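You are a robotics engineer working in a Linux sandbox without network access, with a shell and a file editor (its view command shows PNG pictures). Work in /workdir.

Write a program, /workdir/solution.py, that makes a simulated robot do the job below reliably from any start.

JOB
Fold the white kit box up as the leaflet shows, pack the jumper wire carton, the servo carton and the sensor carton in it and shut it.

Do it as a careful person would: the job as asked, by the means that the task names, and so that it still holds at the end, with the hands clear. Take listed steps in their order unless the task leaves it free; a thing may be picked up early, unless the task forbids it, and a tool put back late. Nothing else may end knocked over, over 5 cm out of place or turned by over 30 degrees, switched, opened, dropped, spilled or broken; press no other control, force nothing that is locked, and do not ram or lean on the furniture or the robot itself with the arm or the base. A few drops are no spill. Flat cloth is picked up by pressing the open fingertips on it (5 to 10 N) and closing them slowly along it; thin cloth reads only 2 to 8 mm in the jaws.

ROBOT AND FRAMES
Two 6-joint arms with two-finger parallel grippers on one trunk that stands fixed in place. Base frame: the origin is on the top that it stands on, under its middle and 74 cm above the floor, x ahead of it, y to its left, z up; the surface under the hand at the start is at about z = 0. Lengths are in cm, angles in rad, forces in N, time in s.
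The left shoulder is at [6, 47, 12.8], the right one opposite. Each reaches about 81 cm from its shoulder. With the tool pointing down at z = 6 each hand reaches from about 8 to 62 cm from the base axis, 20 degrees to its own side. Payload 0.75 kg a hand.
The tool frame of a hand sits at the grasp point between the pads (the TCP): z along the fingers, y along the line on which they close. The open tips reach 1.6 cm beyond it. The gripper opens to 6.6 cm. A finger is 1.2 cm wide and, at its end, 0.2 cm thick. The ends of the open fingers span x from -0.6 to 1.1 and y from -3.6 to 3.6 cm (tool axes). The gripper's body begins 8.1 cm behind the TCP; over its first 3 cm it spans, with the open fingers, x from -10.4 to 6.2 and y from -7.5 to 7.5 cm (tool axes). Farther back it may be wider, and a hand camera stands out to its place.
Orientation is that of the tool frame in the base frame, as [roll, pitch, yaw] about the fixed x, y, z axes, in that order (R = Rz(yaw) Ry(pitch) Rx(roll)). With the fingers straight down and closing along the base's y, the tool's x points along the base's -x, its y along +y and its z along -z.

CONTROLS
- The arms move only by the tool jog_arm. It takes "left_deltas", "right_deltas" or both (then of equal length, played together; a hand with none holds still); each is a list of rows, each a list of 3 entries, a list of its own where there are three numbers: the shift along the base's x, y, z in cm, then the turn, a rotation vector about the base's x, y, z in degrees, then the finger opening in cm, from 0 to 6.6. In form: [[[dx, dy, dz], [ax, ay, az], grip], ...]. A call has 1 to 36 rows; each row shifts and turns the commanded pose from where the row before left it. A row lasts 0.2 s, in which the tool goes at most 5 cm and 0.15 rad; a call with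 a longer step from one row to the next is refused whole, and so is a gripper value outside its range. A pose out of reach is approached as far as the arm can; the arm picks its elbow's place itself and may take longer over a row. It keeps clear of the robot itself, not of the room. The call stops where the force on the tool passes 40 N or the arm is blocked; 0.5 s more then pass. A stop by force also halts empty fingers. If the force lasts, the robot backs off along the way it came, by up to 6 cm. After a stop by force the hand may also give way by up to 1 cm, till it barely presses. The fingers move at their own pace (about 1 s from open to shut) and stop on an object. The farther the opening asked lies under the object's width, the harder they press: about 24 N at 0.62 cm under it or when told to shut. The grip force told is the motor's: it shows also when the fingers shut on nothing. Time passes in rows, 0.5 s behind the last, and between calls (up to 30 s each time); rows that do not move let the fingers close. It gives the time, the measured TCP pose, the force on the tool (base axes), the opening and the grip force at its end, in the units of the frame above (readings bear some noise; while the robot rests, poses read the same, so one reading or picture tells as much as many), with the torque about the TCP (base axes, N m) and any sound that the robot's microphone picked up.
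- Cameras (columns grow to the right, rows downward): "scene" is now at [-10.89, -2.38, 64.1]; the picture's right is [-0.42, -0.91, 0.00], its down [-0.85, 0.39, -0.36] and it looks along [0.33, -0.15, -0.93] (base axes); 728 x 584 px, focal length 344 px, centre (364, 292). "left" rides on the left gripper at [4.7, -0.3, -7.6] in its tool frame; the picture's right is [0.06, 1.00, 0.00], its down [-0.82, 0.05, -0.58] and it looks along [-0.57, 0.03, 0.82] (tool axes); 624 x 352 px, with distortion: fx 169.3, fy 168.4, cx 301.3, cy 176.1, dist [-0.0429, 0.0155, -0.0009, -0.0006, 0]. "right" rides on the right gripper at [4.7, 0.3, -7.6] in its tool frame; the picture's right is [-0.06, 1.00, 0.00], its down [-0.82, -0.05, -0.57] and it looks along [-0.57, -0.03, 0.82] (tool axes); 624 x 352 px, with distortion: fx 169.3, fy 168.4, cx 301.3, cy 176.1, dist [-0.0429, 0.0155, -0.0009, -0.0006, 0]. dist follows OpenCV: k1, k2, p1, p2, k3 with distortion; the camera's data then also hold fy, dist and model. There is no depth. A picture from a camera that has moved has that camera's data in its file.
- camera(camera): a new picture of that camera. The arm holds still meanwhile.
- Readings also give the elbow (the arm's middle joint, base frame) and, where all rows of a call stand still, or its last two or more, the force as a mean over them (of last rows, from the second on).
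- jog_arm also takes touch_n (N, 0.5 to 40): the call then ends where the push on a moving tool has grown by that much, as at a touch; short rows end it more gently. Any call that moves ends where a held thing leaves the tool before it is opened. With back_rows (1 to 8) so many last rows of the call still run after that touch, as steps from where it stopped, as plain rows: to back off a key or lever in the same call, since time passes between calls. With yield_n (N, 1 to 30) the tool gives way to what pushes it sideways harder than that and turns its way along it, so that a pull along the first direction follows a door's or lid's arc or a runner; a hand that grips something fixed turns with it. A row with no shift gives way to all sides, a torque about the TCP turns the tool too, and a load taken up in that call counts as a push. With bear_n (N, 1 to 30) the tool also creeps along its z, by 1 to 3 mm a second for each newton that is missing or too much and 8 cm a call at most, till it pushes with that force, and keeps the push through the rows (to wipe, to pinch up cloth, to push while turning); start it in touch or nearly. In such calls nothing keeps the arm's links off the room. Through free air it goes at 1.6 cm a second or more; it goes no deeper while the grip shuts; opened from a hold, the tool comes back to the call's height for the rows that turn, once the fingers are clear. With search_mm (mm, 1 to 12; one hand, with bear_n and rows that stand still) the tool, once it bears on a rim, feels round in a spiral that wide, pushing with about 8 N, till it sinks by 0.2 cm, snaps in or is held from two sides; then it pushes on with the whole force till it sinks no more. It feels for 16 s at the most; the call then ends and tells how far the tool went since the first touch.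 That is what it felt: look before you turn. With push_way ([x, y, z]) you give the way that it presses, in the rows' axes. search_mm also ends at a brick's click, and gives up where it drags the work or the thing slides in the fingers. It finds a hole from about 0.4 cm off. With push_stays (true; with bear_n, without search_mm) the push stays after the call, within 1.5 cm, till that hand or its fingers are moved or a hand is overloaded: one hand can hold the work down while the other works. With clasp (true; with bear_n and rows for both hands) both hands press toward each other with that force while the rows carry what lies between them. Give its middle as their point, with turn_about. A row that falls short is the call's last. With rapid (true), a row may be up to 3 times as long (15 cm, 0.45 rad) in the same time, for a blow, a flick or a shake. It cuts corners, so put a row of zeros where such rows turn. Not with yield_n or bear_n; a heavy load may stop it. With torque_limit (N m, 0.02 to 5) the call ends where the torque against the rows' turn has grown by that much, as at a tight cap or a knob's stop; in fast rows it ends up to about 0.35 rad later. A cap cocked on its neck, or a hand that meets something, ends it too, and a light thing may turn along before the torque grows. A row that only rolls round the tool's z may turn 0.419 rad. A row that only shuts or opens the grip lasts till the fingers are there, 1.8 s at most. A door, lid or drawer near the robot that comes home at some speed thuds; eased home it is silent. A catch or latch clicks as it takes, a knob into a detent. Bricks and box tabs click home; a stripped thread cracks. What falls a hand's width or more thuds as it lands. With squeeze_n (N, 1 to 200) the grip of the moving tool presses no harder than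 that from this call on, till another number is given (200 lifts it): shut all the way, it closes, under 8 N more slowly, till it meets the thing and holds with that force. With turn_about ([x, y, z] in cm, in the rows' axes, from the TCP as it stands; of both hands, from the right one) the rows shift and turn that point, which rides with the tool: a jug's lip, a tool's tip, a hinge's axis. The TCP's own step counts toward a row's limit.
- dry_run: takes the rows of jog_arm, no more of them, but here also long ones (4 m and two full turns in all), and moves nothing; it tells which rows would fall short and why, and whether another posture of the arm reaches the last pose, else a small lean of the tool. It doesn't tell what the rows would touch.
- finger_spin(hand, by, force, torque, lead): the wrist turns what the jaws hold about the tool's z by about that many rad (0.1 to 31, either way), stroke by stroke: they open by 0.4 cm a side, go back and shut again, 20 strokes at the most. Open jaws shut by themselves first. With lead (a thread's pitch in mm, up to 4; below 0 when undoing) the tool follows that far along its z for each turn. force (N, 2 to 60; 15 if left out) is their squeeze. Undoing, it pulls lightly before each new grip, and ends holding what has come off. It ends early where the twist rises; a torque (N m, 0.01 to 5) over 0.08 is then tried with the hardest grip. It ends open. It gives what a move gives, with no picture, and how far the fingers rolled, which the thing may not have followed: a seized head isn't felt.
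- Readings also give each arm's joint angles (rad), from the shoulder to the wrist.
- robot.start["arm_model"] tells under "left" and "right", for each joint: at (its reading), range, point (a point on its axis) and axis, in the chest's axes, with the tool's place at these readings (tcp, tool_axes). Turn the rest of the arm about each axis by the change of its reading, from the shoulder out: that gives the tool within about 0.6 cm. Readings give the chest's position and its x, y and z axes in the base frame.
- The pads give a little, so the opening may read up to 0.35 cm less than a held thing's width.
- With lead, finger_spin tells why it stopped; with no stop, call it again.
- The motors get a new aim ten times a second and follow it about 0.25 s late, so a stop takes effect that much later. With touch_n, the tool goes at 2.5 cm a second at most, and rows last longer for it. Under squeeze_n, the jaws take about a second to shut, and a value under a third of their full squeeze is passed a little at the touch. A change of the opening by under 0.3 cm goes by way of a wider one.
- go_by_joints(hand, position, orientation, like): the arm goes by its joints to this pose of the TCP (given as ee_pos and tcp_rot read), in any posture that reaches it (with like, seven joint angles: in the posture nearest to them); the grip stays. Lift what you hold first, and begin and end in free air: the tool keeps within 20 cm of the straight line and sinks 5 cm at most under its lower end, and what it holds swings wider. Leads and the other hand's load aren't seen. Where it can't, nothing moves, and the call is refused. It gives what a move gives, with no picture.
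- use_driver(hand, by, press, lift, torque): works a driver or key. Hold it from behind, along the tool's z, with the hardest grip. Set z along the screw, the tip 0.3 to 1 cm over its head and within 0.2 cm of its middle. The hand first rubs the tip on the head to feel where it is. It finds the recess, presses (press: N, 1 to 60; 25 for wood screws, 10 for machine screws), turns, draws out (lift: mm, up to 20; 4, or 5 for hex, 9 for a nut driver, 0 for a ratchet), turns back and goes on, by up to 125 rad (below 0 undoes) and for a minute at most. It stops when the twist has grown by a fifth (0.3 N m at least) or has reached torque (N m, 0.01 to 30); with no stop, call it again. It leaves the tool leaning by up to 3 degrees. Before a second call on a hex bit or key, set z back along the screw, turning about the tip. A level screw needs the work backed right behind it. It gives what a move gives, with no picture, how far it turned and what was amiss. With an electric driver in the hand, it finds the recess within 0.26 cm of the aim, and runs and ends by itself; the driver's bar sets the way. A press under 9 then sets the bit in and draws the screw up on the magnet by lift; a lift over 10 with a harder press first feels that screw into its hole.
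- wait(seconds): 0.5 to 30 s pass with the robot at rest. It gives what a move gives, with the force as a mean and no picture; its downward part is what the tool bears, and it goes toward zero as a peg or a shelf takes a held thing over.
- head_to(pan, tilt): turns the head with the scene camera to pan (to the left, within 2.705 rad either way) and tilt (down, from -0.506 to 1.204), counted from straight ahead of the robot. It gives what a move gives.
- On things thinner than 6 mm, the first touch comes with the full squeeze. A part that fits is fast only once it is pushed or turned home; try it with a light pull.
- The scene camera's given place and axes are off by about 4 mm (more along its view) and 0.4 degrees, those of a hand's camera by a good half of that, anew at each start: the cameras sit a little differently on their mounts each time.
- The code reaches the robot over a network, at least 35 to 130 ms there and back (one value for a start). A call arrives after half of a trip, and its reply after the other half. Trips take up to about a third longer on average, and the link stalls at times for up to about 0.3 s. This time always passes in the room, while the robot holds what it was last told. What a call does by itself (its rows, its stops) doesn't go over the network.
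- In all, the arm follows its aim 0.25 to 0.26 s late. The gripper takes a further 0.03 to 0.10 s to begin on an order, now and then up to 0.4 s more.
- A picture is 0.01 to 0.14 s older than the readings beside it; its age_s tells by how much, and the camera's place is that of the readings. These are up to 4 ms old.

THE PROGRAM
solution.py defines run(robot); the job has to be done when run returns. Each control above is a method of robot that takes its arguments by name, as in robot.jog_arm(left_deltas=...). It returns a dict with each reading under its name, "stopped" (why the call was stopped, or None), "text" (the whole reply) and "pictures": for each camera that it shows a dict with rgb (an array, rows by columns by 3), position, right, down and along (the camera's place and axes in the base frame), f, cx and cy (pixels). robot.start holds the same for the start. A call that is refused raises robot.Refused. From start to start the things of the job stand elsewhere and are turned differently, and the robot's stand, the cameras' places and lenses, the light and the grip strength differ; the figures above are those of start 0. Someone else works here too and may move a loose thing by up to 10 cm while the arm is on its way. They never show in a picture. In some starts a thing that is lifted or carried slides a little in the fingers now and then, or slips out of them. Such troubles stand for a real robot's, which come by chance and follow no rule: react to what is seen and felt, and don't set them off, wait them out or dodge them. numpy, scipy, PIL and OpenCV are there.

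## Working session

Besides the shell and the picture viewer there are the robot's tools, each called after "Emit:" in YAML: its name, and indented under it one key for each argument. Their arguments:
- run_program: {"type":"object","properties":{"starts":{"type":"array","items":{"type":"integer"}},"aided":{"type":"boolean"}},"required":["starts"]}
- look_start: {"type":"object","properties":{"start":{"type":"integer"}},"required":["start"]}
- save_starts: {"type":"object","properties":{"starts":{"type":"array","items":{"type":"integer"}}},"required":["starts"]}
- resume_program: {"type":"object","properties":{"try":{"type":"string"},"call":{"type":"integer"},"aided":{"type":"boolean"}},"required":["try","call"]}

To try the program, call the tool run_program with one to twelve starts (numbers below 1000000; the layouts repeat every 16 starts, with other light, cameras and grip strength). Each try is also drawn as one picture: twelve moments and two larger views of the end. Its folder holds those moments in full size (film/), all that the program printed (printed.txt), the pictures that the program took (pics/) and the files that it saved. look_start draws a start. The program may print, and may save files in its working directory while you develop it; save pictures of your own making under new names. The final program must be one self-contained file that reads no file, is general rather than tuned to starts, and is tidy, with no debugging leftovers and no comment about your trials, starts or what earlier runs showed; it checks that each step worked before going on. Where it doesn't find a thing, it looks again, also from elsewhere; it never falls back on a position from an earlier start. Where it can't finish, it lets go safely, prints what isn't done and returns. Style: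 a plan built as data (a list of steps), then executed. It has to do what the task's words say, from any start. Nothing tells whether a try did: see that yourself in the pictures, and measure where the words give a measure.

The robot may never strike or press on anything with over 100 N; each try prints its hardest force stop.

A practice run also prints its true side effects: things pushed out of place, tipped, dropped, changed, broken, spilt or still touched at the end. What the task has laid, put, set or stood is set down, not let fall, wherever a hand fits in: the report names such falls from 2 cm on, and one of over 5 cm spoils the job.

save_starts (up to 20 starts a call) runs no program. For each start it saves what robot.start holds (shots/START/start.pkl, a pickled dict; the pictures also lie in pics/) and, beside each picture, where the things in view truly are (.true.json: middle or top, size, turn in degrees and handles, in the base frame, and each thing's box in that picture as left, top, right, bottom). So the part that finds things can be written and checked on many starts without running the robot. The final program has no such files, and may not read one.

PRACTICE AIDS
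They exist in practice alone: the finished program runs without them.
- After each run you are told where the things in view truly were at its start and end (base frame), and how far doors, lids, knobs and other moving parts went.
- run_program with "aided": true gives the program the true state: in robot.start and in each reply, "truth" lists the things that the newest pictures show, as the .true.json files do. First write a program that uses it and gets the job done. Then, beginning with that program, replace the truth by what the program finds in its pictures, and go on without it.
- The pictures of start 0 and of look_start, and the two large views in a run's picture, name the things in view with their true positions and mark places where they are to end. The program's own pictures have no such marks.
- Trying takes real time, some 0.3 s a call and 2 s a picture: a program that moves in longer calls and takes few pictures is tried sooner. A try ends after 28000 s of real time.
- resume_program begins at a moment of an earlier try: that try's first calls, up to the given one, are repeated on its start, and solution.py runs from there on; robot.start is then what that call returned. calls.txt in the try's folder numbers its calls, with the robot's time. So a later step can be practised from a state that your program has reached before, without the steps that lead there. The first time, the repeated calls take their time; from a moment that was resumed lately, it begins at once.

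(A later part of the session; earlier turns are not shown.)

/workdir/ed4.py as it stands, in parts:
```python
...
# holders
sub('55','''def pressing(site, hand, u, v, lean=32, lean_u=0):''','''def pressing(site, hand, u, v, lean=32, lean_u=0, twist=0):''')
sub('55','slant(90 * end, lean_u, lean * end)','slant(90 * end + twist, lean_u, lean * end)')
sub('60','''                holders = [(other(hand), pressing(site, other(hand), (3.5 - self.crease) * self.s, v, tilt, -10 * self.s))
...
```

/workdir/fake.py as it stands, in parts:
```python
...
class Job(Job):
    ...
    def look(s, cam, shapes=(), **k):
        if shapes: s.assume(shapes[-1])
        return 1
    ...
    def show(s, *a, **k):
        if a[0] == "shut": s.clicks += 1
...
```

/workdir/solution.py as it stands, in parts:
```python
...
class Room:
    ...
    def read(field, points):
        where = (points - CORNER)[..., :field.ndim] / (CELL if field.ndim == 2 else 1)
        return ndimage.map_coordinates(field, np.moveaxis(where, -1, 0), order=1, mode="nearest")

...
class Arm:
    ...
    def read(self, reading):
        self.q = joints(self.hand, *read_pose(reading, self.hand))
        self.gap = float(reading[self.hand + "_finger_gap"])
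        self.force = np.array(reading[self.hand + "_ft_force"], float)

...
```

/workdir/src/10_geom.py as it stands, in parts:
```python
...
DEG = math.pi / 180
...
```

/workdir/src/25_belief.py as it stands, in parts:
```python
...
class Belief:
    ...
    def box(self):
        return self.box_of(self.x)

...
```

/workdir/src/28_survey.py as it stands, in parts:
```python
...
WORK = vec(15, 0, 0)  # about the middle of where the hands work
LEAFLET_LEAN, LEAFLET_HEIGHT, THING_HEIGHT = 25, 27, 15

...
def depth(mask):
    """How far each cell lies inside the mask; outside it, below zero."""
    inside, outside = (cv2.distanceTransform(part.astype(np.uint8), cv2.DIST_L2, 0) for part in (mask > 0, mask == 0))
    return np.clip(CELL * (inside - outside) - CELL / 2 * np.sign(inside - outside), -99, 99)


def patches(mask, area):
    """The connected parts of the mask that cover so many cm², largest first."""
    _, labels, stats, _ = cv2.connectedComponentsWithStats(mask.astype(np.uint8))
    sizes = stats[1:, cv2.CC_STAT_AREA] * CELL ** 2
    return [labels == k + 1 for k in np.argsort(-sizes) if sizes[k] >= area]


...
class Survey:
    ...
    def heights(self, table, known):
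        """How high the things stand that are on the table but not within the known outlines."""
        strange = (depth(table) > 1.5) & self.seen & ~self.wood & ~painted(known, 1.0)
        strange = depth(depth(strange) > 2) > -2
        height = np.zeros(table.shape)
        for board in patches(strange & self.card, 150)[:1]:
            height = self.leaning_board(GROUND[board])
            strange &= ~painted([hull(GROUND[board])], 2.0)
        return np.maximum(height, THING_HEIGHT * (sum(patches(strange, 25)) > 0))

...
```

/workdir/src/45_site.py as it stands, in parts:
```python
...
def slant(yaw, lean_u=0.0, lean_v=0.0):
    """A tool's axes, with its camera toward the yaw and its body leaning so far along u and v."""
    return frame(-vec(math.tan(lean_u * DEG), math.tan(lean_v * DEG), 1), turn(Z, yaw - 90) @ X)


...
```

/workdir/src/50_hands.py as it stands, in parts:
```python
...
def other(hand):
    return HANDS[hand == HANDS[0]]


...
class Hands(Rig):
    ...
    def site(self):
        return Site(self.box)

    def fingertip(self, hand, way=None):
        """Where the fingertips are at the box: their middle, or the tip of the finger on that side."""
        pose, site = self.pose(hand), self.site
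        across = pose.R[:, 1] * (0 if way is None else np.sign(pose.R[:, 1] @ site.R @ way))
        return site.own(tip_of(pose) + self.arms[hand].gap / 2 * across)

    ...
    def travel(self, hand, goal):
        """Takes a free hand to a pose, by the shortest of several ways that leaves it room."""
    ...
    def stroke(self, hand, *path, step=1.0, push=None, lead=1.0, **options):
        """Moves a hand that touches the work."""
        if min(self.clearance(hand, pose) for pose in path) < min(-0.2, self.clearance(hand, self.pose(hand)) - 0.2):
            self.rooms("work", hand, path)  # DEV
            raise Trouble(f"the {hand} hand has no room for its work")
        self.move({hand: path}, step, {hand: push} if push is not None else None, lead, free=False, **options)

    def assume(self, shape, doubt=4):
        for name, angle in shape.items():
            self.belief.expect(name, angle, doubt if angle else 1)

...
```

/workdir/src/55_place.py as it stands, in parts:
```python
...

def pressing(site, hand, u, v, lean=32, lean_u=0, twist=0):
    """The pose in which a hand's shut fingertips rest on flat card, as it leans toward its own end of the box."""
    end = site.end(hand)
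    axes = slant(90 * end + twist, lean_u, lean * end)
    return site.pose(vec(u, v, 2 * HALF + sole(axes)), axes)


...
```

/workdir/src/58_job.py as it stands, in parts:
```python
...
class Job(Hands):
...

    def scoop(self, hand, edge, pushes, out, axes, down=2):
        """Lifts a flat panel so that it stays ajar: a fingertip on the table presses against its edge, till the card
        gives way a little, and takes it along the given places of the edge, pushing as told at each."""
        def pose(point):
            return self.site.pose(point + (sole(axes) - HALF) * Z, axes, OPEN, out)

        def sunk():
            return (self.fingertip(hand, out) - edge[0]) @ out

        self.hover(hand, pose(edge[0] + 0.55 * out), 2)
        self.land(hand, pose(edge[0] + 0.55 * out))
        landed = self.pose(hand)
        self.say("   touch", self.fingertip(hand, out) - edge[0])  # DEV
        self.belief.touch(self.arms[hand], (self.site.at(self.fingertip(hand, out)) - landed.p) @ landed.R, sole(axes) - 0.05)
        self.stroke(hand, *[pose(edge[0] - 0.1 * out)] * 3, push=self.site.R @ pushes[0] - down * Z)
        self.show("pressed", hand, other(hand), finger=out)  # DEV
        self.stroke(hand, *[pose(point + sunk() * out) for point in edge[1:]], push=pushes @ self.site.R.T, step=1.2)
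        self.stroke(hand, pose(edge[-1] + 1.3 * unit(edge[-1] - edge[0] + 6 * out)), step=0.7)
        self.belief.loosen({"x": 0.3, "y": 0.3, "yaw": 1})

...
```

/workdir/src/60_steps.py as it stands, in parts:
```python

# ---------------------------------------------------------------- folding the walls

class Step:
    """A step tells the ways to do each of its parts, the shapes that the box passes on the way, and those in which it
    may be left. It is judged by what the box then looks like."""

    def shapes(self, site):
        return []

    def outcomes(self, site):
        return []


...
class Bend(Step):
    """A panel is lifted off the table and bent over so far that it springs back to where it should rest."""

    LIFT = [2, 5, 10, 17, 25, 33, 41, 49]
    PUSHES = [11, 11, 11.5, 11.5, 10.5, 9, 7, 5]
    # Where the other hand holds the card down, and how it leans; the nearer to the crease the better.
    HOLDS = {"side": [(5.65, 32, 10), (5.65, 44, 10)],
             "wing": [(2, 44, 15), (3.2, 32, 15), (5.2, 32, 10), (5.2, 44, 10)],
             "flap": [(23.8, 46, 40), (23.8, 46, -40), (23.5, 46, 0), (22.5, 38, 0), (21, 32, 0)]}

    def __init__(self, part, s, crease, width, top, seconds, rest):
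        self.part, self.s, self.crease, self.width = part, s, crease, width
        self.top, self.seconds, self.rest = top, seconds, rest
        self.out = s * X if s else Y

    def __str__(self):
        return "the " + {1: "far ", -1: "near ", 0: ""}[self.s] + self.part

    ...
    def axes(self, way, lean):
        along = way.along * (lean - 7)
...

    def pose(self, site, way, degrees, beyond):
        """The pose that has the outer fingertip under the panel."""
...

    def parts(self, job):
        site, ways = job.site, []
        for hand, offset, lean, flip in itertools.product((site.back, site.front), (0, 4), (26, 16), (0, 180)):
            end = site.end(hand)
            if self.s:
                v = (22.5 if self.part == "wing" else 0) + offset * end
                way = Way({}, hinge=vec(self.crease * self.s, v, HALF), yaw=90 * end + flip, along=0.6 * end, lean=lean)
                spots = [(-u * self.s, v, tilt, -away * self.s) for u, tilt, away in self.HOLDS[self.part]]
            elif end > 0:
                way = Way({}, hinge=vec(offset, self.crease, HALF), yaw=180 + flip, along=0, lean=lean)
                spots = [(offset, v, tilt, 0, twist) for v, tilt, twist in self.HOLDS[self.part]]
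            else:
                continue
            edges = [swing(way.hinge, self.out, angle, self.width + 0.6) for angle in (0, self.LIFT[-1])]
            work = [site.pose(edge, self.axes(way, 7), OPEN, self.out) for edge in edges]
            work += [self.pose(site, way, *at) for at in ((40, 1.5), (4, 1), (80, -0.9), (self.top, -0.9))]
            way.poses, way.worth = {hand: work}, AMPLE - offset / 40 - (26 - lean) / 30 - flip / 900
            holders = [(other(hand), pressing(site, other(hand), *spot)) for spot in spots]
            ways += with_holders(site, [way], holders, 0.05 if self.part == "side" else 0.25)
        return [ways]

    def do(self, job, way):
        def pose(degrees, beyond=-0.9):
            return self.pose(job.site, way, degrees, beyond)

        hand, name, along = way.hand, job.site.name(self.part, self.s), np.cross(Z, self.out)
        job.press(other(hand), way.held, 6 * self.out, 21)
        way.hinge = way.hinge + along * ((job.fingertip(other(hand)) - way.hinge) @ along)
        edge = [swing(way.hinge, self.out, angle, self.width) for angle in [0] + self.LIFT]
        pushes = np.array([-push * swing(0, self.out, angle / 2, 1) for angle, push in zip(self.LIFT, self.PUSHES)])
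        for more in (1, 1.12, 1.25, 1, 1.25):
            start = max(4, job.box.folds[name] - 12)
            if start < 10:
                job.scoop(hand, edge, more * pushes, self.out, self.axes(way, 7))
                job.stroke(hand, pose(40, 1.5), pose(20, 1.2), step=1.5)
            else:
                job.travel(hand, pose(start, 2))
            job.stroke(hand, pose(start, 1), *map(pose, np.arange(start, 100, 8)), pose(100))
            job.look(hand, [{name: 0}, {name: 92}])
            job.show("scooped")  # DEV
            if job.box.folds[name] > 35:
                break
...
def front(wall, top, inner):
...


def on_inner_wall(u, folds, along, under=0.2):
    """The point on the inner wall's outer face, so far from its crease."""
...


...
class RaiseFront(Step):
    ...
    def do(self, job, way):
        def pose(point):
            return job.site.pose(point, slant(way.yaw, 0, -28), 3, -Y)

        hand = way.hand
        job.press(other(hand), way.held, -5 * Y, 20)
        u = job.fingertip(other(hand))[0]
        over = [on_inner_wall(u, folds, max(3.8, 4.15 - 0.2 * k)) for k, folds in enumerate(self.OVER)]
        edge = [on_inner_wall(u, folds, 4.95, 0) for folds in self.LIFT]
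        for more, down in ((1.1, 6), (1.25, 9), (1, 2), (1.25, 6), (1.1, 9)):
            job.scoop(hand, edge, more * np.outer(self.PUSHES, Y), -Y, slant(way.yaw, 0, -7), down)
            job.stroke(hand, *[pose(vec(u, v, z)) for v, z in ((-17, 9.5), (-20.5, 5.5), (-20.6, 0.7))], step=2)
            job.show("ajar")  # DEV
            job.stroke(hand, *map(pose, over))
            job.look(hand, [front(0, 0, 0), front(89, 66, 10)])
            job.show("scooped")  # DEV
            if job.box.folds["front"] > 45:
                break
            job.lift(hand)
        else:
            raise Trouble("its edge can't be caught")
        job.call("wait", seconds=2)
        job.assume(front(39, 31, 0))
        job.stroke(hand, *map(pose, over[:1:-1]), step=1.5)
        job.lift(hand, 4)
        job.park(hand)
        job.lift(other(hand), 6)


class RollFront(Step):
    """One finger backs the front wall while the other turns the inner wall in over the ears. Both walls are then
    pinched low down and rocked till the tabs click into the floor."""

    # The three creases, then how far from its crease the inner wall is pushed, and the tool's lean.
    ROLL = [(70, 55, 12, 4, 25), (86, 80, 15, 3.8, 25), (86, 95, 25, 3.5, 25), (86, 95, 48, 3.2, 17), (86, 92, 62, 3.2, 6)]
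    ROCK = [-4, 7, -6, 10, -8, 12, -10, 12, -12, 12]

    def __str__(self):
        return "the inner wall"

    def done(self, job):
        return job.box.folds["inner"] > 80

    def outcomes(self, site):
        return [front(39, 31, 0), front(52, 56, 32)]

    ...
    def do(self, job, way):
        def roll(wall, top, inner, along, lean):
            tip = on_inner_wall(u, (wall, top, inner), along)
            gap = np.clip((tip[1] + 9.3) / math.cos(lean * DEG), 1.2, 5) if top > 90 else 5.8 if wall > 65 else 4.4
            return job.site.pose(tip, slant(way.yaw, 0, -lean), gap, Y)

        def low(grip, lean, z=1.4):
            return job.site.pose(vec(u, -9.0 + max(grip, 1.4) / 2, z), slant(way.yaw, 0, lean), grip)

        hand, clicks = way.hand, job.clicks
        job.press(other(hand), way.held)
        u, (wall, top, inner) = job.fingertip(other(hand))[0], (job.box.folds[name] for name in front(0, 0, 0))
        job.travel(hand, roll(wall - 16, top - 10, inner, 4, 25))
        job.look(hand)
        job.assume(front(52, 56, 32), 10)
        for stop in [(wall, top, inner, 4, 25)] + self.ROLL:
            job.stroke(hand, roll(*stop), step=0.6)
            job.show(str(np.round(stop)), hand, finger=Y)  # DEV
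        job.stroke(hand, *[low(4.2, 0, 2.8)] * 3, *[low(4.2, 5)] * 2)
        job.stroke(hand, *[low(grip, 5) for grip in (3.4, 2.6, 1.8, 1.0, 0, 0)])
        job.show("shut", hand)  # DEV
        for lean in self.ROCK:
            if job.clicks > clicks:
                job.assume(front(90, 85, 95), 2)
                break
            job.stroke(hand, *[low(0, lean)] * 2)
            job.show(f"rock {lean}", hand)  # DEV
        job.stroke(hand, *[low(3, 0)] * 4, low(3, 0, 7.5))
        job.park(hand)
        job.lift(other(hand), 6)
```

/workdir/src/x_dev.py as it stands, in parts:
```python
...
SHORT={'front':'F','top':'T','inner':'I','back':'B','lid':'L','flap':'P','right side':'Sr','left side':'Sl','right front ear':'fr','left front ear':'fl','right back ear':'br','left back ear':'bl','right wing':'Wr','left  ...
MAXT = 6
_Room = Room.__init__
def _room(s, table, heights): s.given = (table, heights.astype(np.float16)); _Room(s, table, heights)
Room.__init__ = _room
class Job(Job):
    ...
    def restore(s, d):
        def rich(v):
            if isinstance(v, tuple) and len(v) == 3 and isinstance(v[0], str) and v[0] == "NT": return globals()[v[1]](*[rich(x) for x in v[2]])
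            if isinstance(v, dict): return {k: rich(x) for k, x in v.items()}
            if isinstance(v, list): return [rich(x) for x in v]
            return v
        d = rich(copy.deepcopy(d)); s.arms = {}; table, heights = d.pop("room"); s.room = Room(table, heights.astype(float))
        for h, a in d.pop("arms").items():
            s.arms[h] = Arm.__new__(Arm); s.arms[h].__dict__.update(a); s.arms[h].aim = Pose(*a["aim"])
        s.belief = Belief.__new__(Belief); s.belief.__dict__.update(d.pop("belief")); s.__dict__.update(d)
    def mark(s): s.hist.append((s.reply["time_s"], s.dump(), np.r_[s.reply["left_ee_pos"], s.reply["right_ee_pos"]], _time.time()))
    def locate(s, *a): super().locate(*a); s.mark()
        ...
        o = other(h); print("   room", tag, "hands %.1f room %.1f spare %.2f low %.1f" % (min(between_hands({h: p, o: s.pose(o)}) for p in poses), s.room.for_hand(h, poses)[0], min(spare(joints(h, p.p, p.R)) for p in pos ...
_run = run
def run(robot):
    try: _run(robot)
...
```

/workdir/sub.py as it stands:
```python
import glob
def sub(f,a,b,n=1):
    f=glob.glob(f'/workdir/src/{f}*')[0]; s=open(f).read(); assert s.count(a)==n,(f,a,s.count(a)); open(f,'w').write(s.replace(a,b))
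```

```bash
cd /workdir && mkdir -p bak/c5 && cp src/* bak/c5/ && cat > ed5.py <<'E'
from sub import sub
sub('60','''    HOLDS = {"side": [(5.65, 32, 10), (5.65, 44, 10)],
             "wing": [(2, 44, 15), (3.2, 32, 15), (5.2, 32, 10), (5.2, 44, 10)],
             "flap": [(23.8, 46, 40), (23.8, 46, -40), (23.5, 46, 0), (22.5, 38, 0), (21, 32, 0)]}
''','''    HOLDS = {"side": [(4, 38, 10), (4, 32, 10)],
             "wing": [(2, 44, 15), (3.2, 32, 15), (5.2, 32, 10), (5.2, 44, 10)],
             "flap": [(22.7, 44, 0), (21.2, 38, 0), (20, 32, 0)]}
''')
sub('60','''v = (22.5 if self.part == "wing" else 0) + offset * end''','''v = 23.3 + 0.7 * offset * end if self.part == "wing" else offset * end''')
sub('60','''[(offset, v, tilt, 0, twist) for v, tilt, twist in self.HOLDS[self.part]]''','''[(offset, *hold) for hold in self.HOLDS[self.part]]''')
sub('60','''        for more in (1, 1.12, 1.25, 1, 1.25):
            start = max(4, job.box.folds[name] - 12)
            if start < 10:
                job.scoop(hand, edge, more * pushes, self.out, self.axes(way, 7))''','''        for more, down in SCOOPS:
            start = max(4, job.box.folds[name] - 12)
            if start < 10:
                job.scoop(hand, edge, more * pushes, self.out, self.axes(way, 7), down)''')
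sub('60','''for more, down in ((1.1, 6), (1.25, 9), (1, 2), (1.25, 6), (1.1, 9)):''','''for more, down in SCOOPS:''')
sub('60','''class Step:
''','''SCOOPS = [(1.1, 6), (1.25, 9), (1, 2), (1.25, 6), (1.1, 9)]  # for each try, the push's factor and the force on the table


class Step:
''')
sub('60','''folding the walls

SCOOPS''','''folding the walls

SCOOPS''')
sub('58','def scoop(self, hand, edge, pushes, out, axes, down=2):','def scoop(self, hand, edge, pushes, out, axes, down):')
sub('55','def pressing(site, hand, u, v, lean=32, lean_u=0, twist=0):','def pressing(site, hand, u, v, lean=32, lean_u=0):')
sub('55','slant(90 * end + twist, lean_u','slant(90 * end, lean_u')
sub('28','LEAFLET_LEAN, LEAFLET_HEIGHT, THING_HEIGHT = 25, 27, 15','LEAFLET_LEAN, LEAFLET_HEIGHT, THING_HEIGHT, OVERHANG = 25, 27, 15, 3')
sub('28','THING_HEIGHT * (sum(patches(strange, 25)) > 0))','THING_HEIGHT * (depth(sum(patches(strange, 25), 0 * height)) > -OVERHANG))')
sub('60','''    # The three creases, then how far from its crease the inner wall is pushed, and the tool's lean.
    ROLL = [(70, 55, 12, 4, 25), (86, 80, 15, 3.8, 25), (86, 95, 25, 3.5, 25), (86, 95, 48, 3.2, 17), (86, 92, 62, 3.2, 6)]
    ROCK = [-4, 7, -6, 10, -8, 12, -10, 12, -12, 12]
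''','''    # The three creases, then how far from its crease the inner wall is pushed.
    ROLL = [(70, 55, 12, 4), (86, 80, 15, 3.8), (86, 95, 25, 3.5), (86, 95, 48, 3.2), (86, 92, 62, 3.2)]
    ROCKS = [(-4, 7, -6, 10), (-6, 8, -8, 12), (-6, 8, -10, 12), (-10, 12, -12, 12)]  # the leans, for each new pinch
''')
sub('60','''        def roll(wall, top, inner, along, lean):
            tip = on_inner_wall(u, (wall, top, inner), along)
            gap = np.clip((tip[1] + 9.3) / math.cos(lean * DEG), 1.2, 5) if top > 90 else 5.8 if wall > 65 else 4.4
            return job.site.pose(tip, slant(way.yaw, 0, -lean), gap, Y)
''','''        def roll(wall, top, inner, along):
            inner = max(inner, now[2])
            tip = on_inner_wall(u, (wall, top, inner), along)
            lean = np.interp(wall + top + inner, (206, 229, 240), (25, 17, 6))
            gap = 5.8 if wall + inner > 65 else 4.4
            if wall > 65 and top + inner > 100:
                gap = np.clip((tip[1] + 9.05 + 3.5 / math.tan(wall * DEG)) / math.cos(lean * DEG), 1.2, 5)
            return job.site.pose(tip, slant(way.yaw, 0, -lean), gap, Y)
''')
sub('60','''        u, (wall, top, inner) = job.fingertip(other(hand))[0], (job.box.folds[name] for name in front(0, 0, 0))
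        job.travel(hand, roll(wall - 16, top - 10, inner, 4, 25))
        job.look(hand)
        job.assume(front(52, 56, 32), 10)
        for stop in [(wall, top, inner, 4, 25)] + self.ROLL:
''','''        u, now = job.fingertip(other(hand))[0], [job.box.folds[name] for name in front(0, 0, 0)]
        job.travel(hand, roll(now[0] - 16, now[1] - 10, 0, 4))
        job.look(hand)
        job.assume(front(52, 56, max(45, now[2])), 10)
        for stop in [(*now, 4)] + self.ROLL:
''')
sub('60','''        for lean in self.ROCK:
            if job.clicks > clicks:
                job.assume(front(90, 85, 95), 2)
                break
            job.stroke(hand, *[low(0, lean)] * 2)
            job.show(f"rock {lean}", hand)  # DEV
''','''        for leans in self.ROCKS:
            for lean in leans:
                if job.clicks == clicks:
                    job.stroke(hand, *[low(0, lean)] * 2)
                    job.show(f"rock {lean}", hand)  # DEV
            if job.clicks > clicks:
                job.assume(front(90, 85, 95), 2)
                break
            eased = job.arms[hand].gap + 0.8
            job.stroke(hand, *[low(eased, 5, job.fingertip(hand)[2])] * 3, *[low(eased, 5, 1.2)] * 2, *[low(0, 5, 1.2)] * 4)
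            job.show("again", hand)  # DEV
''')
sub('60','''return [front(39, 31, 0), front(52, 56, 32)]''','''return [front(39, 31, 0), front(52, 56, 32), front(52, 56, 58)]''')
E
python3 ed5.py && ./mk && cp runs/074_start60/state.pkl states/074_60.pkl && ls states
```

```text
074_60.pkl
```

Emit:
resume_program:
  try: "074_start60"
  call: 242
  aided: true

```text
start 60: the program ran to its end; ended at 674 s after 0 calls; force stops 0; side effects: none; picture: runs/075_start60/film.png
truly, at the start (base frame, cm): white kit box middle [23.5, -13.5, 0.2], turned 177.0 degrees; jumper wire carton middle [20.2, 21.8, 0.9], turned 170.0 degrees; white kit box inside top [23.5, -13.6, 0.3], turned 177.0 degrees; servo carton middle [29.6, 11.6, 1.0], turned 106.0 degrees; sensor carton middle [-0.1, 14.7, 1.0], turned 62.0 degrees; white kit box left front ear middle [35.8, -2.8, 0.2], turned to -0.0 degrees (shut 90.0, open 0.0); white kit box left side middle [35.3, -14.0, 0.2], turned to 0.0 degrees (shut 90.0, open 0.0); white kit box front wall middle [24.1, -2.3, 0.2], turned to -0.0 degrees (shut 90.0, open 0.0); white kit box wall top middle [24.2, 0.6, 0.2], turned to -0.0 degrees (shut 90.0, open 0.0); white kit box inner wall middle [24.3, 3.5, 0.2], turned to -0.0 degrees (shut 90.0, open 0.0); white kit box left back ear middle [34.7, -25.2, 0.2], turned to 0.0 degrees (shut 90.0, open 0.0); white kit box back wall middle [23.0, -24.7, 0.2], turned to -0.0 degrees (shut 90.0, open 0.0); white kit box right front ear middle [12.4, -1.7, 0.2], turned to -0.0 degrees (shut 90.0, open 0.0); white kit box right side middle [11.8, -12.9, 0.2], turned to 0.0 degrees (shut 90.0, open 0.0); white kit box right back ear middle [11.3, -24.1, 0.2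], turned to 0.0 degrees (shut 90.0, open 0.0); white kit box left lid wing middle [33.2, -36.2, 0.2], turned to 0.0 degrees (shut 90.0, open 0.0)
truly, at the end (base frame, cm): white kit box middle [19.5, -8.5, 0.2], turned 178.0 degrees; jumper wire carton middle [20.2, 21.8, 0.9], turned 170.0 degrees; white kit box inside top [19.5, -8.7, 0.3], turned 178.0 degrees; servo carton middle [29.6, 11.6, 1.0], turned 106.0 degrees; sensor carton middle [-0.1, 14.7, 1.0], turned 62.0 degrees; white kit box lid flap middle [18.3, -40.6, 0.2], turned to 0.0 degrees (shut 90.0, open 0.0); white kit box lid middle [18.7, -30.4, 0.2], turned to -0.0 degrees (shut 90.0, open 0.0); white kit box left lid wing middle [29.4, -31.1, 0.2], turned to 0.1 degrees (shut 90.0, open 0.0); white kit box right lid wing middle [8.0, -30.3, 0.2], turned to 0.1 degrees (shut 90.0, open 0.0); white kit box back wall middle [19.1, -19.7, 0.2], turned to -0.0 degrees (shut 90.0, open 0.0); white kit box left back ear middle [25.5, -17.0, 2.7], turned to 89.9 degrees (shut 90.0, open 0.0); white kit box right back ear middle [12.9, -16.6, 2.7], turned to 89.0 degrees (shut 90.0, open 0.0); white kit box left side middle [28.7, -8.8, 2.7], turned to 89.8 degrees (shut 90.0, open 0.0); label printer power button middle [-18.1, 40.2, 8.3], slid to -0.0 (shut 0.0, open 0.2); white kit box right side middle [10.4, -8.2, 2.7], turned to 90.1 degrees (shut 90.0, open 0.0)
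truly, parts that move: white kit box left front ear turns from 90 (shut) to 0 (open) degrees: -0 at the start, -76 to 150.6 on the way, 89.2 at the end; white kit box left side turns from 90 (shut) to 0 (open) degrees: 0 at the start, 0 to 160.1 on the way, 89.8 at the end; white kit box front wall turns from 90 (shut) to 0 (open) degrees: -0 at the start, -0.1 to 90.6 on the way, 51.6 at the end; white kit box wall top turns from 90 (shut) to 0 (open) degrees: -0 at the start, -0 to 98.1 on the way, 56.1 at the end; white kit box inner wall turns from 90 (shut) to 0 (open) degrees: -0 at the start, -1 to 109.9 on the way, 62.5 at the end; white kit box left back ear turns from 90 (shut) to 0 (open) degrees: 0 at the start, -76 to 150.9 on the way, 89.9 at the end; white kit box back wall turns from 90 (shut) to 0 (open) degrees: -0 at the start, -1.1 to 0.7 on the way, -0 at the end; white kit box right front ear turns from 90 (shut) to 0 (open) degrees: -0 at the start, -72.8 to 149.9 on the way, 89.1 at the end
```

```bash
cd /workdir; cat runs/075_start60/out.txt | cut -c1-200; cat runs/075_start60/printed.txt
```

```text
resumed 674.4 674.5
Traceback (most recent call last):
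  File "solution.py", line 2310, in run
    try: _run(robot)
  File "solution.py", line 2220, in run
    attempt(job, undone(job)[0])
  File "solution.py", line 2203, in attempt
    step, ways = job.make_room(steps)
  File "solution.py", line 1563, in make_room
    places = Places(self.site, self.room, self.cartons, lambda way: 6 * tried + 25 * self.shunned[way.name])
  File "solution.py", line 1370, in __init__
    self.link(np.arange(len(u)).reshape(grid.shape[:3]), dislike)
  File "solution.py", line 1382, in link
    edges += [(nodes, nodes + layer * count, np.full(len(nodes), way.cost + dislike(way))),
  File "solution.py", line 1563, in <lambda>
    places = Places(self.site, self.room, self.cartons, lambda way: 6 * tried + 25 * self.shunned[way.name])
KeyError: (('right', (0, 18, 16)),)

#242 674s END (19.5,-8.5,178.0,t0)  
{'x': 19.5, 'y': -8.5, 'yaw': 178.0, 'left front ear': 89.2, 'left side': 89.8, 'front': 51.6, 'top': 56.1, 'inner': 62.5, 'left back ear': 89.9, 'back': -0.0, 'right front ear': 89.1, 'right side': 9
```

```bash
cd /workdir && python3 - <<'E'
p='src/x_dev.py'; t=open(p).read()
t=t.replace('s.belief.__dict__.update(d.pop("belief")); s.__dict__.update(d)','s.belief.__dict__.update(d.pop("belief")); s.__dict__.update(d)\n        s.mishaps = defaultdict(list, s.mishaps); s.shunned = Counter(s.shunned); s.troubles = 0')
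t=t.replace('MAXT = 6\n','MAXT = 6\nUNTIL = None\n')
t=t.replace('_run = run\n','''_attempt = attempt
def attempt(job, steps):
    if UNTIL and UNTIL in str(steps[0]): raise RuntimeError("until")
    _attempt(job, steps)
_run = run
''')
open(p,'w').write(t)
E
./mk && sed -i 's/^UNTIL = None/UNTIL = "carton"/' solution.py
```

```text
(no output)
```

Emit:
resume_program:
  try: "074_start60"
  call: 242
  aided: true

```text
start 60: the program ran to its end; ended at 739 s after 33 calls; force stops 0; side effects: none; picture: runs/076_start60/film.png
truly, at the start (base frame, cm): white kit box middle [23.5, -13.5, 0.2], turned 177.0 degrees; jumper wire carton middle [20.2, 21.8, 0.9], turned 170.0 degrees; white kit box inside top [23.5, -13.6, 0.3], turned 177.0 degrees; servo carton middle [29.6, 11.6, 1.0], turned 106.0 degrees; sensor carton middle [-0.1, 14.7, 1.0], turned 62.0 degrees; white kit box left front ear middle [35.8, -2.8, 0.2], turned to -0.0 degrees (shut 90.0, open 0.0); white kit box left side middle [35.3, -14.0, 0.2], turned to 0.0 degrees (shut 90.0, open 0.0); white kit box front wall middle [24.1, -2.3, 0.2], turned to -0.0 degrees (shut 90.0, open 0.0); white kit box wall top middle [24.2, 0.6, 0.2], turned to -0.0 degrees (shut 90.0, open 0.0); white kit box inner wall middle [24.3, 3.5, 0.2], turned to -0.0 degrees (shut 90.0, open 0.0); white kit box left back ear middle [34.7, -25.2, 0.2], turned to 0.0 degrees (shut 90.0, open 0.0); white kit box back wall middle [23.0, -24.7, 0.2], turned to -0.0 degrees (shut 90.0, open 0.0); white kit box right front ear middle [12.4, -1.7, 0.2], turned to -0.0 degrees (shut 90.0, open 0.0); white kit box right side middle [11.8, -12.9, 0.2], turned to 0.0 degrees (shut 90.0, open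 0.0); white kit box right back ear middle [11.3, -24.1, 0.2], turned to 0.0 degrees (shut 90.0, open 0.0); white kit box left lid wing middle [33.2, -36.2, 0.2], turned to 0.0 degrees (shut 90.0, open 0.0)
truly, at the end (base frame, cm): white kit box middle [19.2, -8.8, 0.2], turned 179.0 degrees; jumper wire carton middle [20.2, 21.8, 0.9], turned 170.0 degrees; white kit box inside top [19.2, -9.0, 0.3], turned 179.0 degrees; servo carton middle [29.6, 11.6, 1.0], turned 106.0 degrees; sensor carton middle [-0.1, 14.7, 1.0], turned 62.0 degrees; white kit box lid flap middle [18.5, -41.0, 0.2], turned to 0.0 degrees (shut 90.0, open 0.0); white kit box lid middle [18.8, -30.7, 0.2], turned to -0.0 degrees (shut 90.0, open 0.0); white kit box left lid wing middle [29.4, -31.3, 0.2], turned to 0.1 degrees (shut 90.0, open 0.0); white kit box right lid wing middle [8.1, -30.8, 0.2], turned to 0.1 degrees (shut 90.0, open 0.0); white kit box back wall middle [19.0, -20.0, 0.2], turned to 0.0 degrees (shut 90.0, open 0.0); white kit box left back ear middle [25.3, -17.2, 2.6], turned to 89.9 degrees (shut 90.0, open 0.0); white kit box right back ear middle [12.8, -17.0, 2.7], turned to 88.9 degrees (shut 90.0, open 0.0); white kit box left side middle [28.3, -9.0, 2.7], turned to 91.5 degrees (shut 90.0, open 0.0); label printer power button middle [-18.1, 40.2, 8.3], slid to -0.0 (shut 0.0, open 0.2); white kit box right side middle [10.1, -8.6, 2.7], turned to 91.0 degrees (shut 90.0, open 0.0)
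truly, parts that move: white kit box left front ear turns from 90 (shut) to 0 (open) degrees: -0 at the start, -0 to 89.2 on the way, 89.2 at the end; white kit box left side turns from 90 (shut) to 0 (open) degrees: 0 at the start, 0 to 92 on the way, 91.5 at the end; white kit box front wall turns from 90 (shut) to 0 (open) degrees: -0 at the start, -0 to 90.5 on the way, 89.6 at the end; white kit box wall top turns from 90 (shut) to 0 (open) degrees: -0 at the start, -0 to 79.7 on the way, 79.2 at the end; white kit box inner wall turns from 90 (shut) to 0 (open) degrees: -0 at the start, -0 to 110.7 on the way, 99.8 at the end; white kit box left back ear turns from 90 (shut) to 0 (open) degrees: 0 at the start, 0 to 89.9 on the way, 89.9 at the end; white kit box back wall turns from 90 (shut) to 0 (open) degrees: -0 at the start, -0 to 1.9 on the way, 0 at the end; white kit box right front ear turns from 90 (shut) to 0 (open) degrees: -0 at the start, -0 to 89.1 on the way, 89.1 at the end
```

```bash
cd /workdir; sed -E 's/ \([-0-9.,t]+\) / /; s/; the commanded.*//' runs/076_start60/out.txt | grep -vE "find|leads" | cut -c1-130 | head -50
```

```text
resumed 674.4 674.5
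plan the inner wall room 2.4 move [0. 0. 0.] legs []
== the inner wall worth=2.4 yaw=0 hand=left
   look#244 r 21/237 bad=0.03 d=[-0. -0.  0.] err(-0.42,0.04,-0.4) F+4 T+5 I-7
   strayed? 0.47 0.47
   look#252 l 140/238 bad=0.00 d=[-0.   0.2 -0.3] err(-0.46,0.32,-0.7) F+4 T+5 I-7
#253 696s [56. 61. 55.  4.]   |l [ 0.16 -7.39  5.87] F=[ -4 -12   1] g=5.83
#254 698s [70 55 12  4] F=61  |l [ 0.07 -6.19  5.8 ] F=[ -5 -15  -1] g=4.75
#255 699s [86. 80. 15.  4.] Sl=92 F=78 T=49 I=72  |l [ 0.11 -5.03  4.43] F=[ -6 -17  11] g=4.24
#256 701s [86. 95. 25.  4.] F=83 T=22 I=102  |l [ 0.11 -5.11  4.04] F=[ -4 -10   9] g=3.67
#257 702s [86. 95. 48.  3.]   |l [ 0.11 -5.15  4.02] F=[ 5 20 16] g=3.61
#258 703s [86. 92. 62.  3.]   |l [ 0.12 -5.16  3.94] F=[-3 -6  7] g=3.55
#260 707s shut F=90 T=70 I=110  |l [ 0.24 -8.02  1.14] F=[ 8 26  0] g=0.90
#261 708s rock -4   |l [ 0.22 -7.91  1.08] F=[ 9 27  0] g=0.88
#262 710s rock 7 T=75 I=106  |l [ 0.16 -8.    1.36] F=[ -4 -13   0] g=0.90
#263 711s rock -6   |l [ 0.08 -7.93  0.98] F=[ 8 31 -1] g=0.95
#264 712s rock 10 T=77 I=103  |l [ 0.   -8.09  1.46] F=[ -6 -17  -1] g=0.98
#265 715s again   |l [ 0.05 -8.06  0.95] F=[ 5 23  0] g=0.87
#266 716s rock -6   |l [ 0.03 -7.97  0.87] F=[ 8 31 -5] g=0.94
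#267 717s rock 8   |l [-0.02 -8.09  1.18] F=[ -6 -17  -3] g=0.91
#268 719s rock -8   |l [-0.05 -7.96  0.85] F=[ 9 31 -8] g=0.99
   ! 720.2 ['heard: click, click']
#269 720s rock 12 T=80 I=101 B=2  |l [-0.09 -8.18  1.43] F=[ -8 -24   0] g=1.09
   look#275 s 377/520 bad=0.02 d=[-0.2 -0.4  1. ] err(-0.39,0.08,-0.6) T+6 I-5
#275 739s located B=0 
Traceback (most recent call last):
  File "solution.py", line 2316, in run
    try: _run(robot)
  File "solution.py", line 2220, in run
    attempt(job, undone(job)[0])
  File "solution.py", line 2312, in attempt
    if UNTIL and UNTIL in str(steps[0]): raise RuntimeError("until")
RuntimeError: until

#275 739s END  
{'x': 19.2, 'y': -8.8, 'yaw': 179.0, 'left front ear': 89.2, 'left side': 91.5, 'front': 89.6, 'top': 79.2, 'inner': 99.8, 'left b
```

```bash
cd /workdir && python3 - <<'E'
from sub import sub
sub('60','ROCKS = [(-4, 7, -6, 10), (-6, 8, -8, 12), (-6, 8, -10, 12), (-10, 12, -12, 12)]','ROCKS = [(-4, 7, -6, 10), (-6, 10, -6, 13), (-6, 12, -8, 14), (-8, 14, -10, 14)]')
E
./mk && (OMP_NUM_THREADS=1 timeout 500 python3 fake.py 9 8 15 5 2>&1 | tail -8)
```

```text
-- 9: 7 moves 2 asides 433s cpu 43s Trouble with the front wall: there is no room for the front wall.
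Trouble with the front wall: there is no room for the front wall.
Not done: the front wall, the inner wall, the jumper wire carton, the servo carton, the sensor carton, the far wing, the near wing, the flap, the lid.
-- 8: 8 moves 3 asides 786s cpu 58s The box is folded, packed and shut.
-- 15: 12 moves 4 asides 925s cpu 84s The box is folded, packed and shut.
-- 5: 10 moves 0 asides 759s cpu 52s The box is folded, packed and shut.
```

```bash
cd /workdir && cat fake.py | head -60; OMP_NUM_THREADS=1 timeout 500 python3 fake.py -v 9 2>&1 | grep -E "^(plan|==|Trouble)|aside|located" | cut -c1-120 | head -60
```

```text
import os
"""offline kinematic run of the whole plan: python3 fake.py [-v] layouts"""
import sys, glob, pickle, time, traceback
src = "".join(l for f in sorted(glob.glob('/workdir/src/[0-9][0-9]_*.py')) for l in open(f) if not l.endswith("# REAL\n"))
exec(compile(src, 'solution', 'exec'))
np.set_printoptions(precision=1, suppress=True, linewidth=200)
ROOMS = pickle.load(open('/workdir/rooms.pkl', 'rb')); V = '-v' in sys.argv
_print = print; OUT = []
def print(*a): OUT.append(" ".join(map(str, a)))
def find_carton(view, name, base=0): return A.cartons.get(name)
class Job(Job):
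    things = {}; rows = 0; moved = 0; asides = 0
    def __init__(s, robot): super().__init__(robot); globals()['A'] = s
    def begin(s):
        c, yaw, L, table, H = s.robot.layout; s.room = Room(table, H); s.belief.x[:3] = c[0], c[1], yaw; s.cartons = {n: Lying(*l) for n, l in L.items()}
        for h in HANDS: s.move({h: [parked(h)]}); s.arms[h].known = True
        for h in HANDS: s.calibrate(h)
    def call(s, control, **a): return s.reply
    def look(s, cam, shapes=(), **k):
        if shapes: s.assume(shapes[-1])
        return 1
    def view(s, cam): pass
    def bear(s, *a): pass
    def has_card(s, h): return True
    def lean_on(s, *a): pass
    def locate(s, shapes=()):
        for h in HANDS: s.park(h)
        s.belief.x[:3] += RNG.normal(size=3) * (0.3, 0.3, 0.8)
    def carry_box(s, *a): s.moved += 1; super().carry_box(*a)
    def put_aside(s, *a): s.asides += 1; super().put_aside(*a)
    def show(s, *a, **k):
        if a[0] == "shut": s.clicks += 1
    def say(s, *a):
        if V: print(*a)
    def rooms(s, tag, h, poses):
        o = other(h); print("   room", tag, h, "hands %.1f room %.1f spare %.2f low %.1f things %.1f" % (min(between_hands({h: p, o: s.pose(o)}) for p in poses), s.room.for_hand(h, poses)[0], min(spare(joints(h, p.p, p.R)) for p in poses), min(gripper(p).points[:, 2].min() for p in poses), min(off_things(h, p, panel_solids(s.box)) for p in poses)), "tip", s.site.own(tip_of(poses[-1])), [f.name + str(f.lineno) for f in traceback.extract_stack()[-5:-1]])
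    def pick(s, hand, name, *a): s.width = CARTONS[name].size[1]; super().pick(hand, name, *a); 
    def set_down(s, *a): super().set_down(*a); s.width = 0
    width = 0
    def move(s, paths, step=3.0, push=None, lead=1.0, free=True, **o):
        for h, p in paths.items():
            path = trace(s.pose(h), list(p), step); s.rows += len(path) + 3
            if min(spare(joints(h, q.p, q.R)) for q in path) < -0.03: raise Trouble("reach " + str([f.name + str(f.lineno) for f in traceback.extract_stack()[-5:-1]]))
            a = s.arms[h]; a.q = joints(h, path[-1].p, path[-1].R); a.aim = path[-1]; a.gap = max(s.width, path[-1].grip)
            a.push = np.zeros(3) if not push else np.reshape(push[h], (-1, 3))[-1]
Belief.touch = lambda *a: None
TRIES = 2; RNG = np.random.default_rng(int(os.environ.get('SEED', 0)))
class Bot:
    class Refused(Exception): pass
def sim(k):
    OUT.clear(); r = Bot(); r.start = pickle.load(open(f'/workdir/shots/{k}/start.pkl', 'rb')); r.layout = ROOMS[k]; t0 = time.time()
    try: run(r)
    except Exception: print(traceback.format_exc()[-700:])
    return f"-- {k}: {A.moved} moves {A.asides} asides {A.rows / 5:.0f}s cpu {time.time() - t0:.0f}s " + "\n".join(o[:230] for o in OUT)
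if __name__ == "__main__":
    import multiprocessing as mp
    for o in mp.Pool(2).imap(sim, [int(a) for a in sys.argv[1:] if a != '-v'] or range(16)): _print(o, flush=True)
-- 9: 7 moves 2 asides 433s cpu 45s plan the far side room 0.9 move [2. 0. 0.] legs [2]
plan the far side room 0.9 move [0. 0. 0.] legs []
== the far side worth=2.1 hinge=[9.2 4.  0.1] yaw=90 lean=16 hand=left
plan the near side room 1.1 move [  4.   2. -21.] legs [5]
plan the near side room 1.2 move [0. 0. 0.] legs []
== the near side worth=2.5 hinge=[-9.2  0.   0.1] yaw=90 lean=26 hand=left
plan the near back ear room 1.0 move [-4.  2. 21.] legs [5]
plan the near back ear room 1.0 move [0. 0. 0.] legs []
== the near back ear worth=2.5 flip=1 hand=left
plan the far back ear room 0.6 move [  6.   2. -21.] legs [5]
plan the far back ear room 0.6 move [0. 0. 0.] legs []
== the far back ear worth=2.5 flip=1 hand=left
plan the far front ear room 1.6 move [-10. -10.   0.] legs [6]
plan the far front ear room 1.6 move [0. 0. 0.] legs []
== the far front ear worth=2.5 flip=1 hand=right
plan the near front ear room 0.4 move [ -2. -16.  28.] legs [5, 7]
   aside jumper wire carton right 180 0 Lying(p=array([ 34., -45.,   0.]), yaw=np.float64(140.05159759521484))
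plan the near front ear room 0.5 move [ -2. -16.  28.] legs [6, 6]
   aside servo carton right 0 0 Lying(p=array([ 25., -51.,   0.]), yaw=np.float64(172.45559692382812))
plan the near front ear room 0.4 move [ -2. -16.  28.] legs [6, 7]
plan the near front ear room 0.5 move [ 0. -8. 21.] legs [5]
plan the near front ear room 0.9 move [0. 0. 0.] legs []
== the near front ear worth=2.5 flip=1 hand=right
plan the front wall room -0.5 move [0. 4. 0.] legs [3]
Trouble with the front wall: there is no room for the front wall.
plan the front wall room -0.7 move [  0.   2. -21.] legs [5]
Trouble with the front wall: there is no room for the front wall.
```

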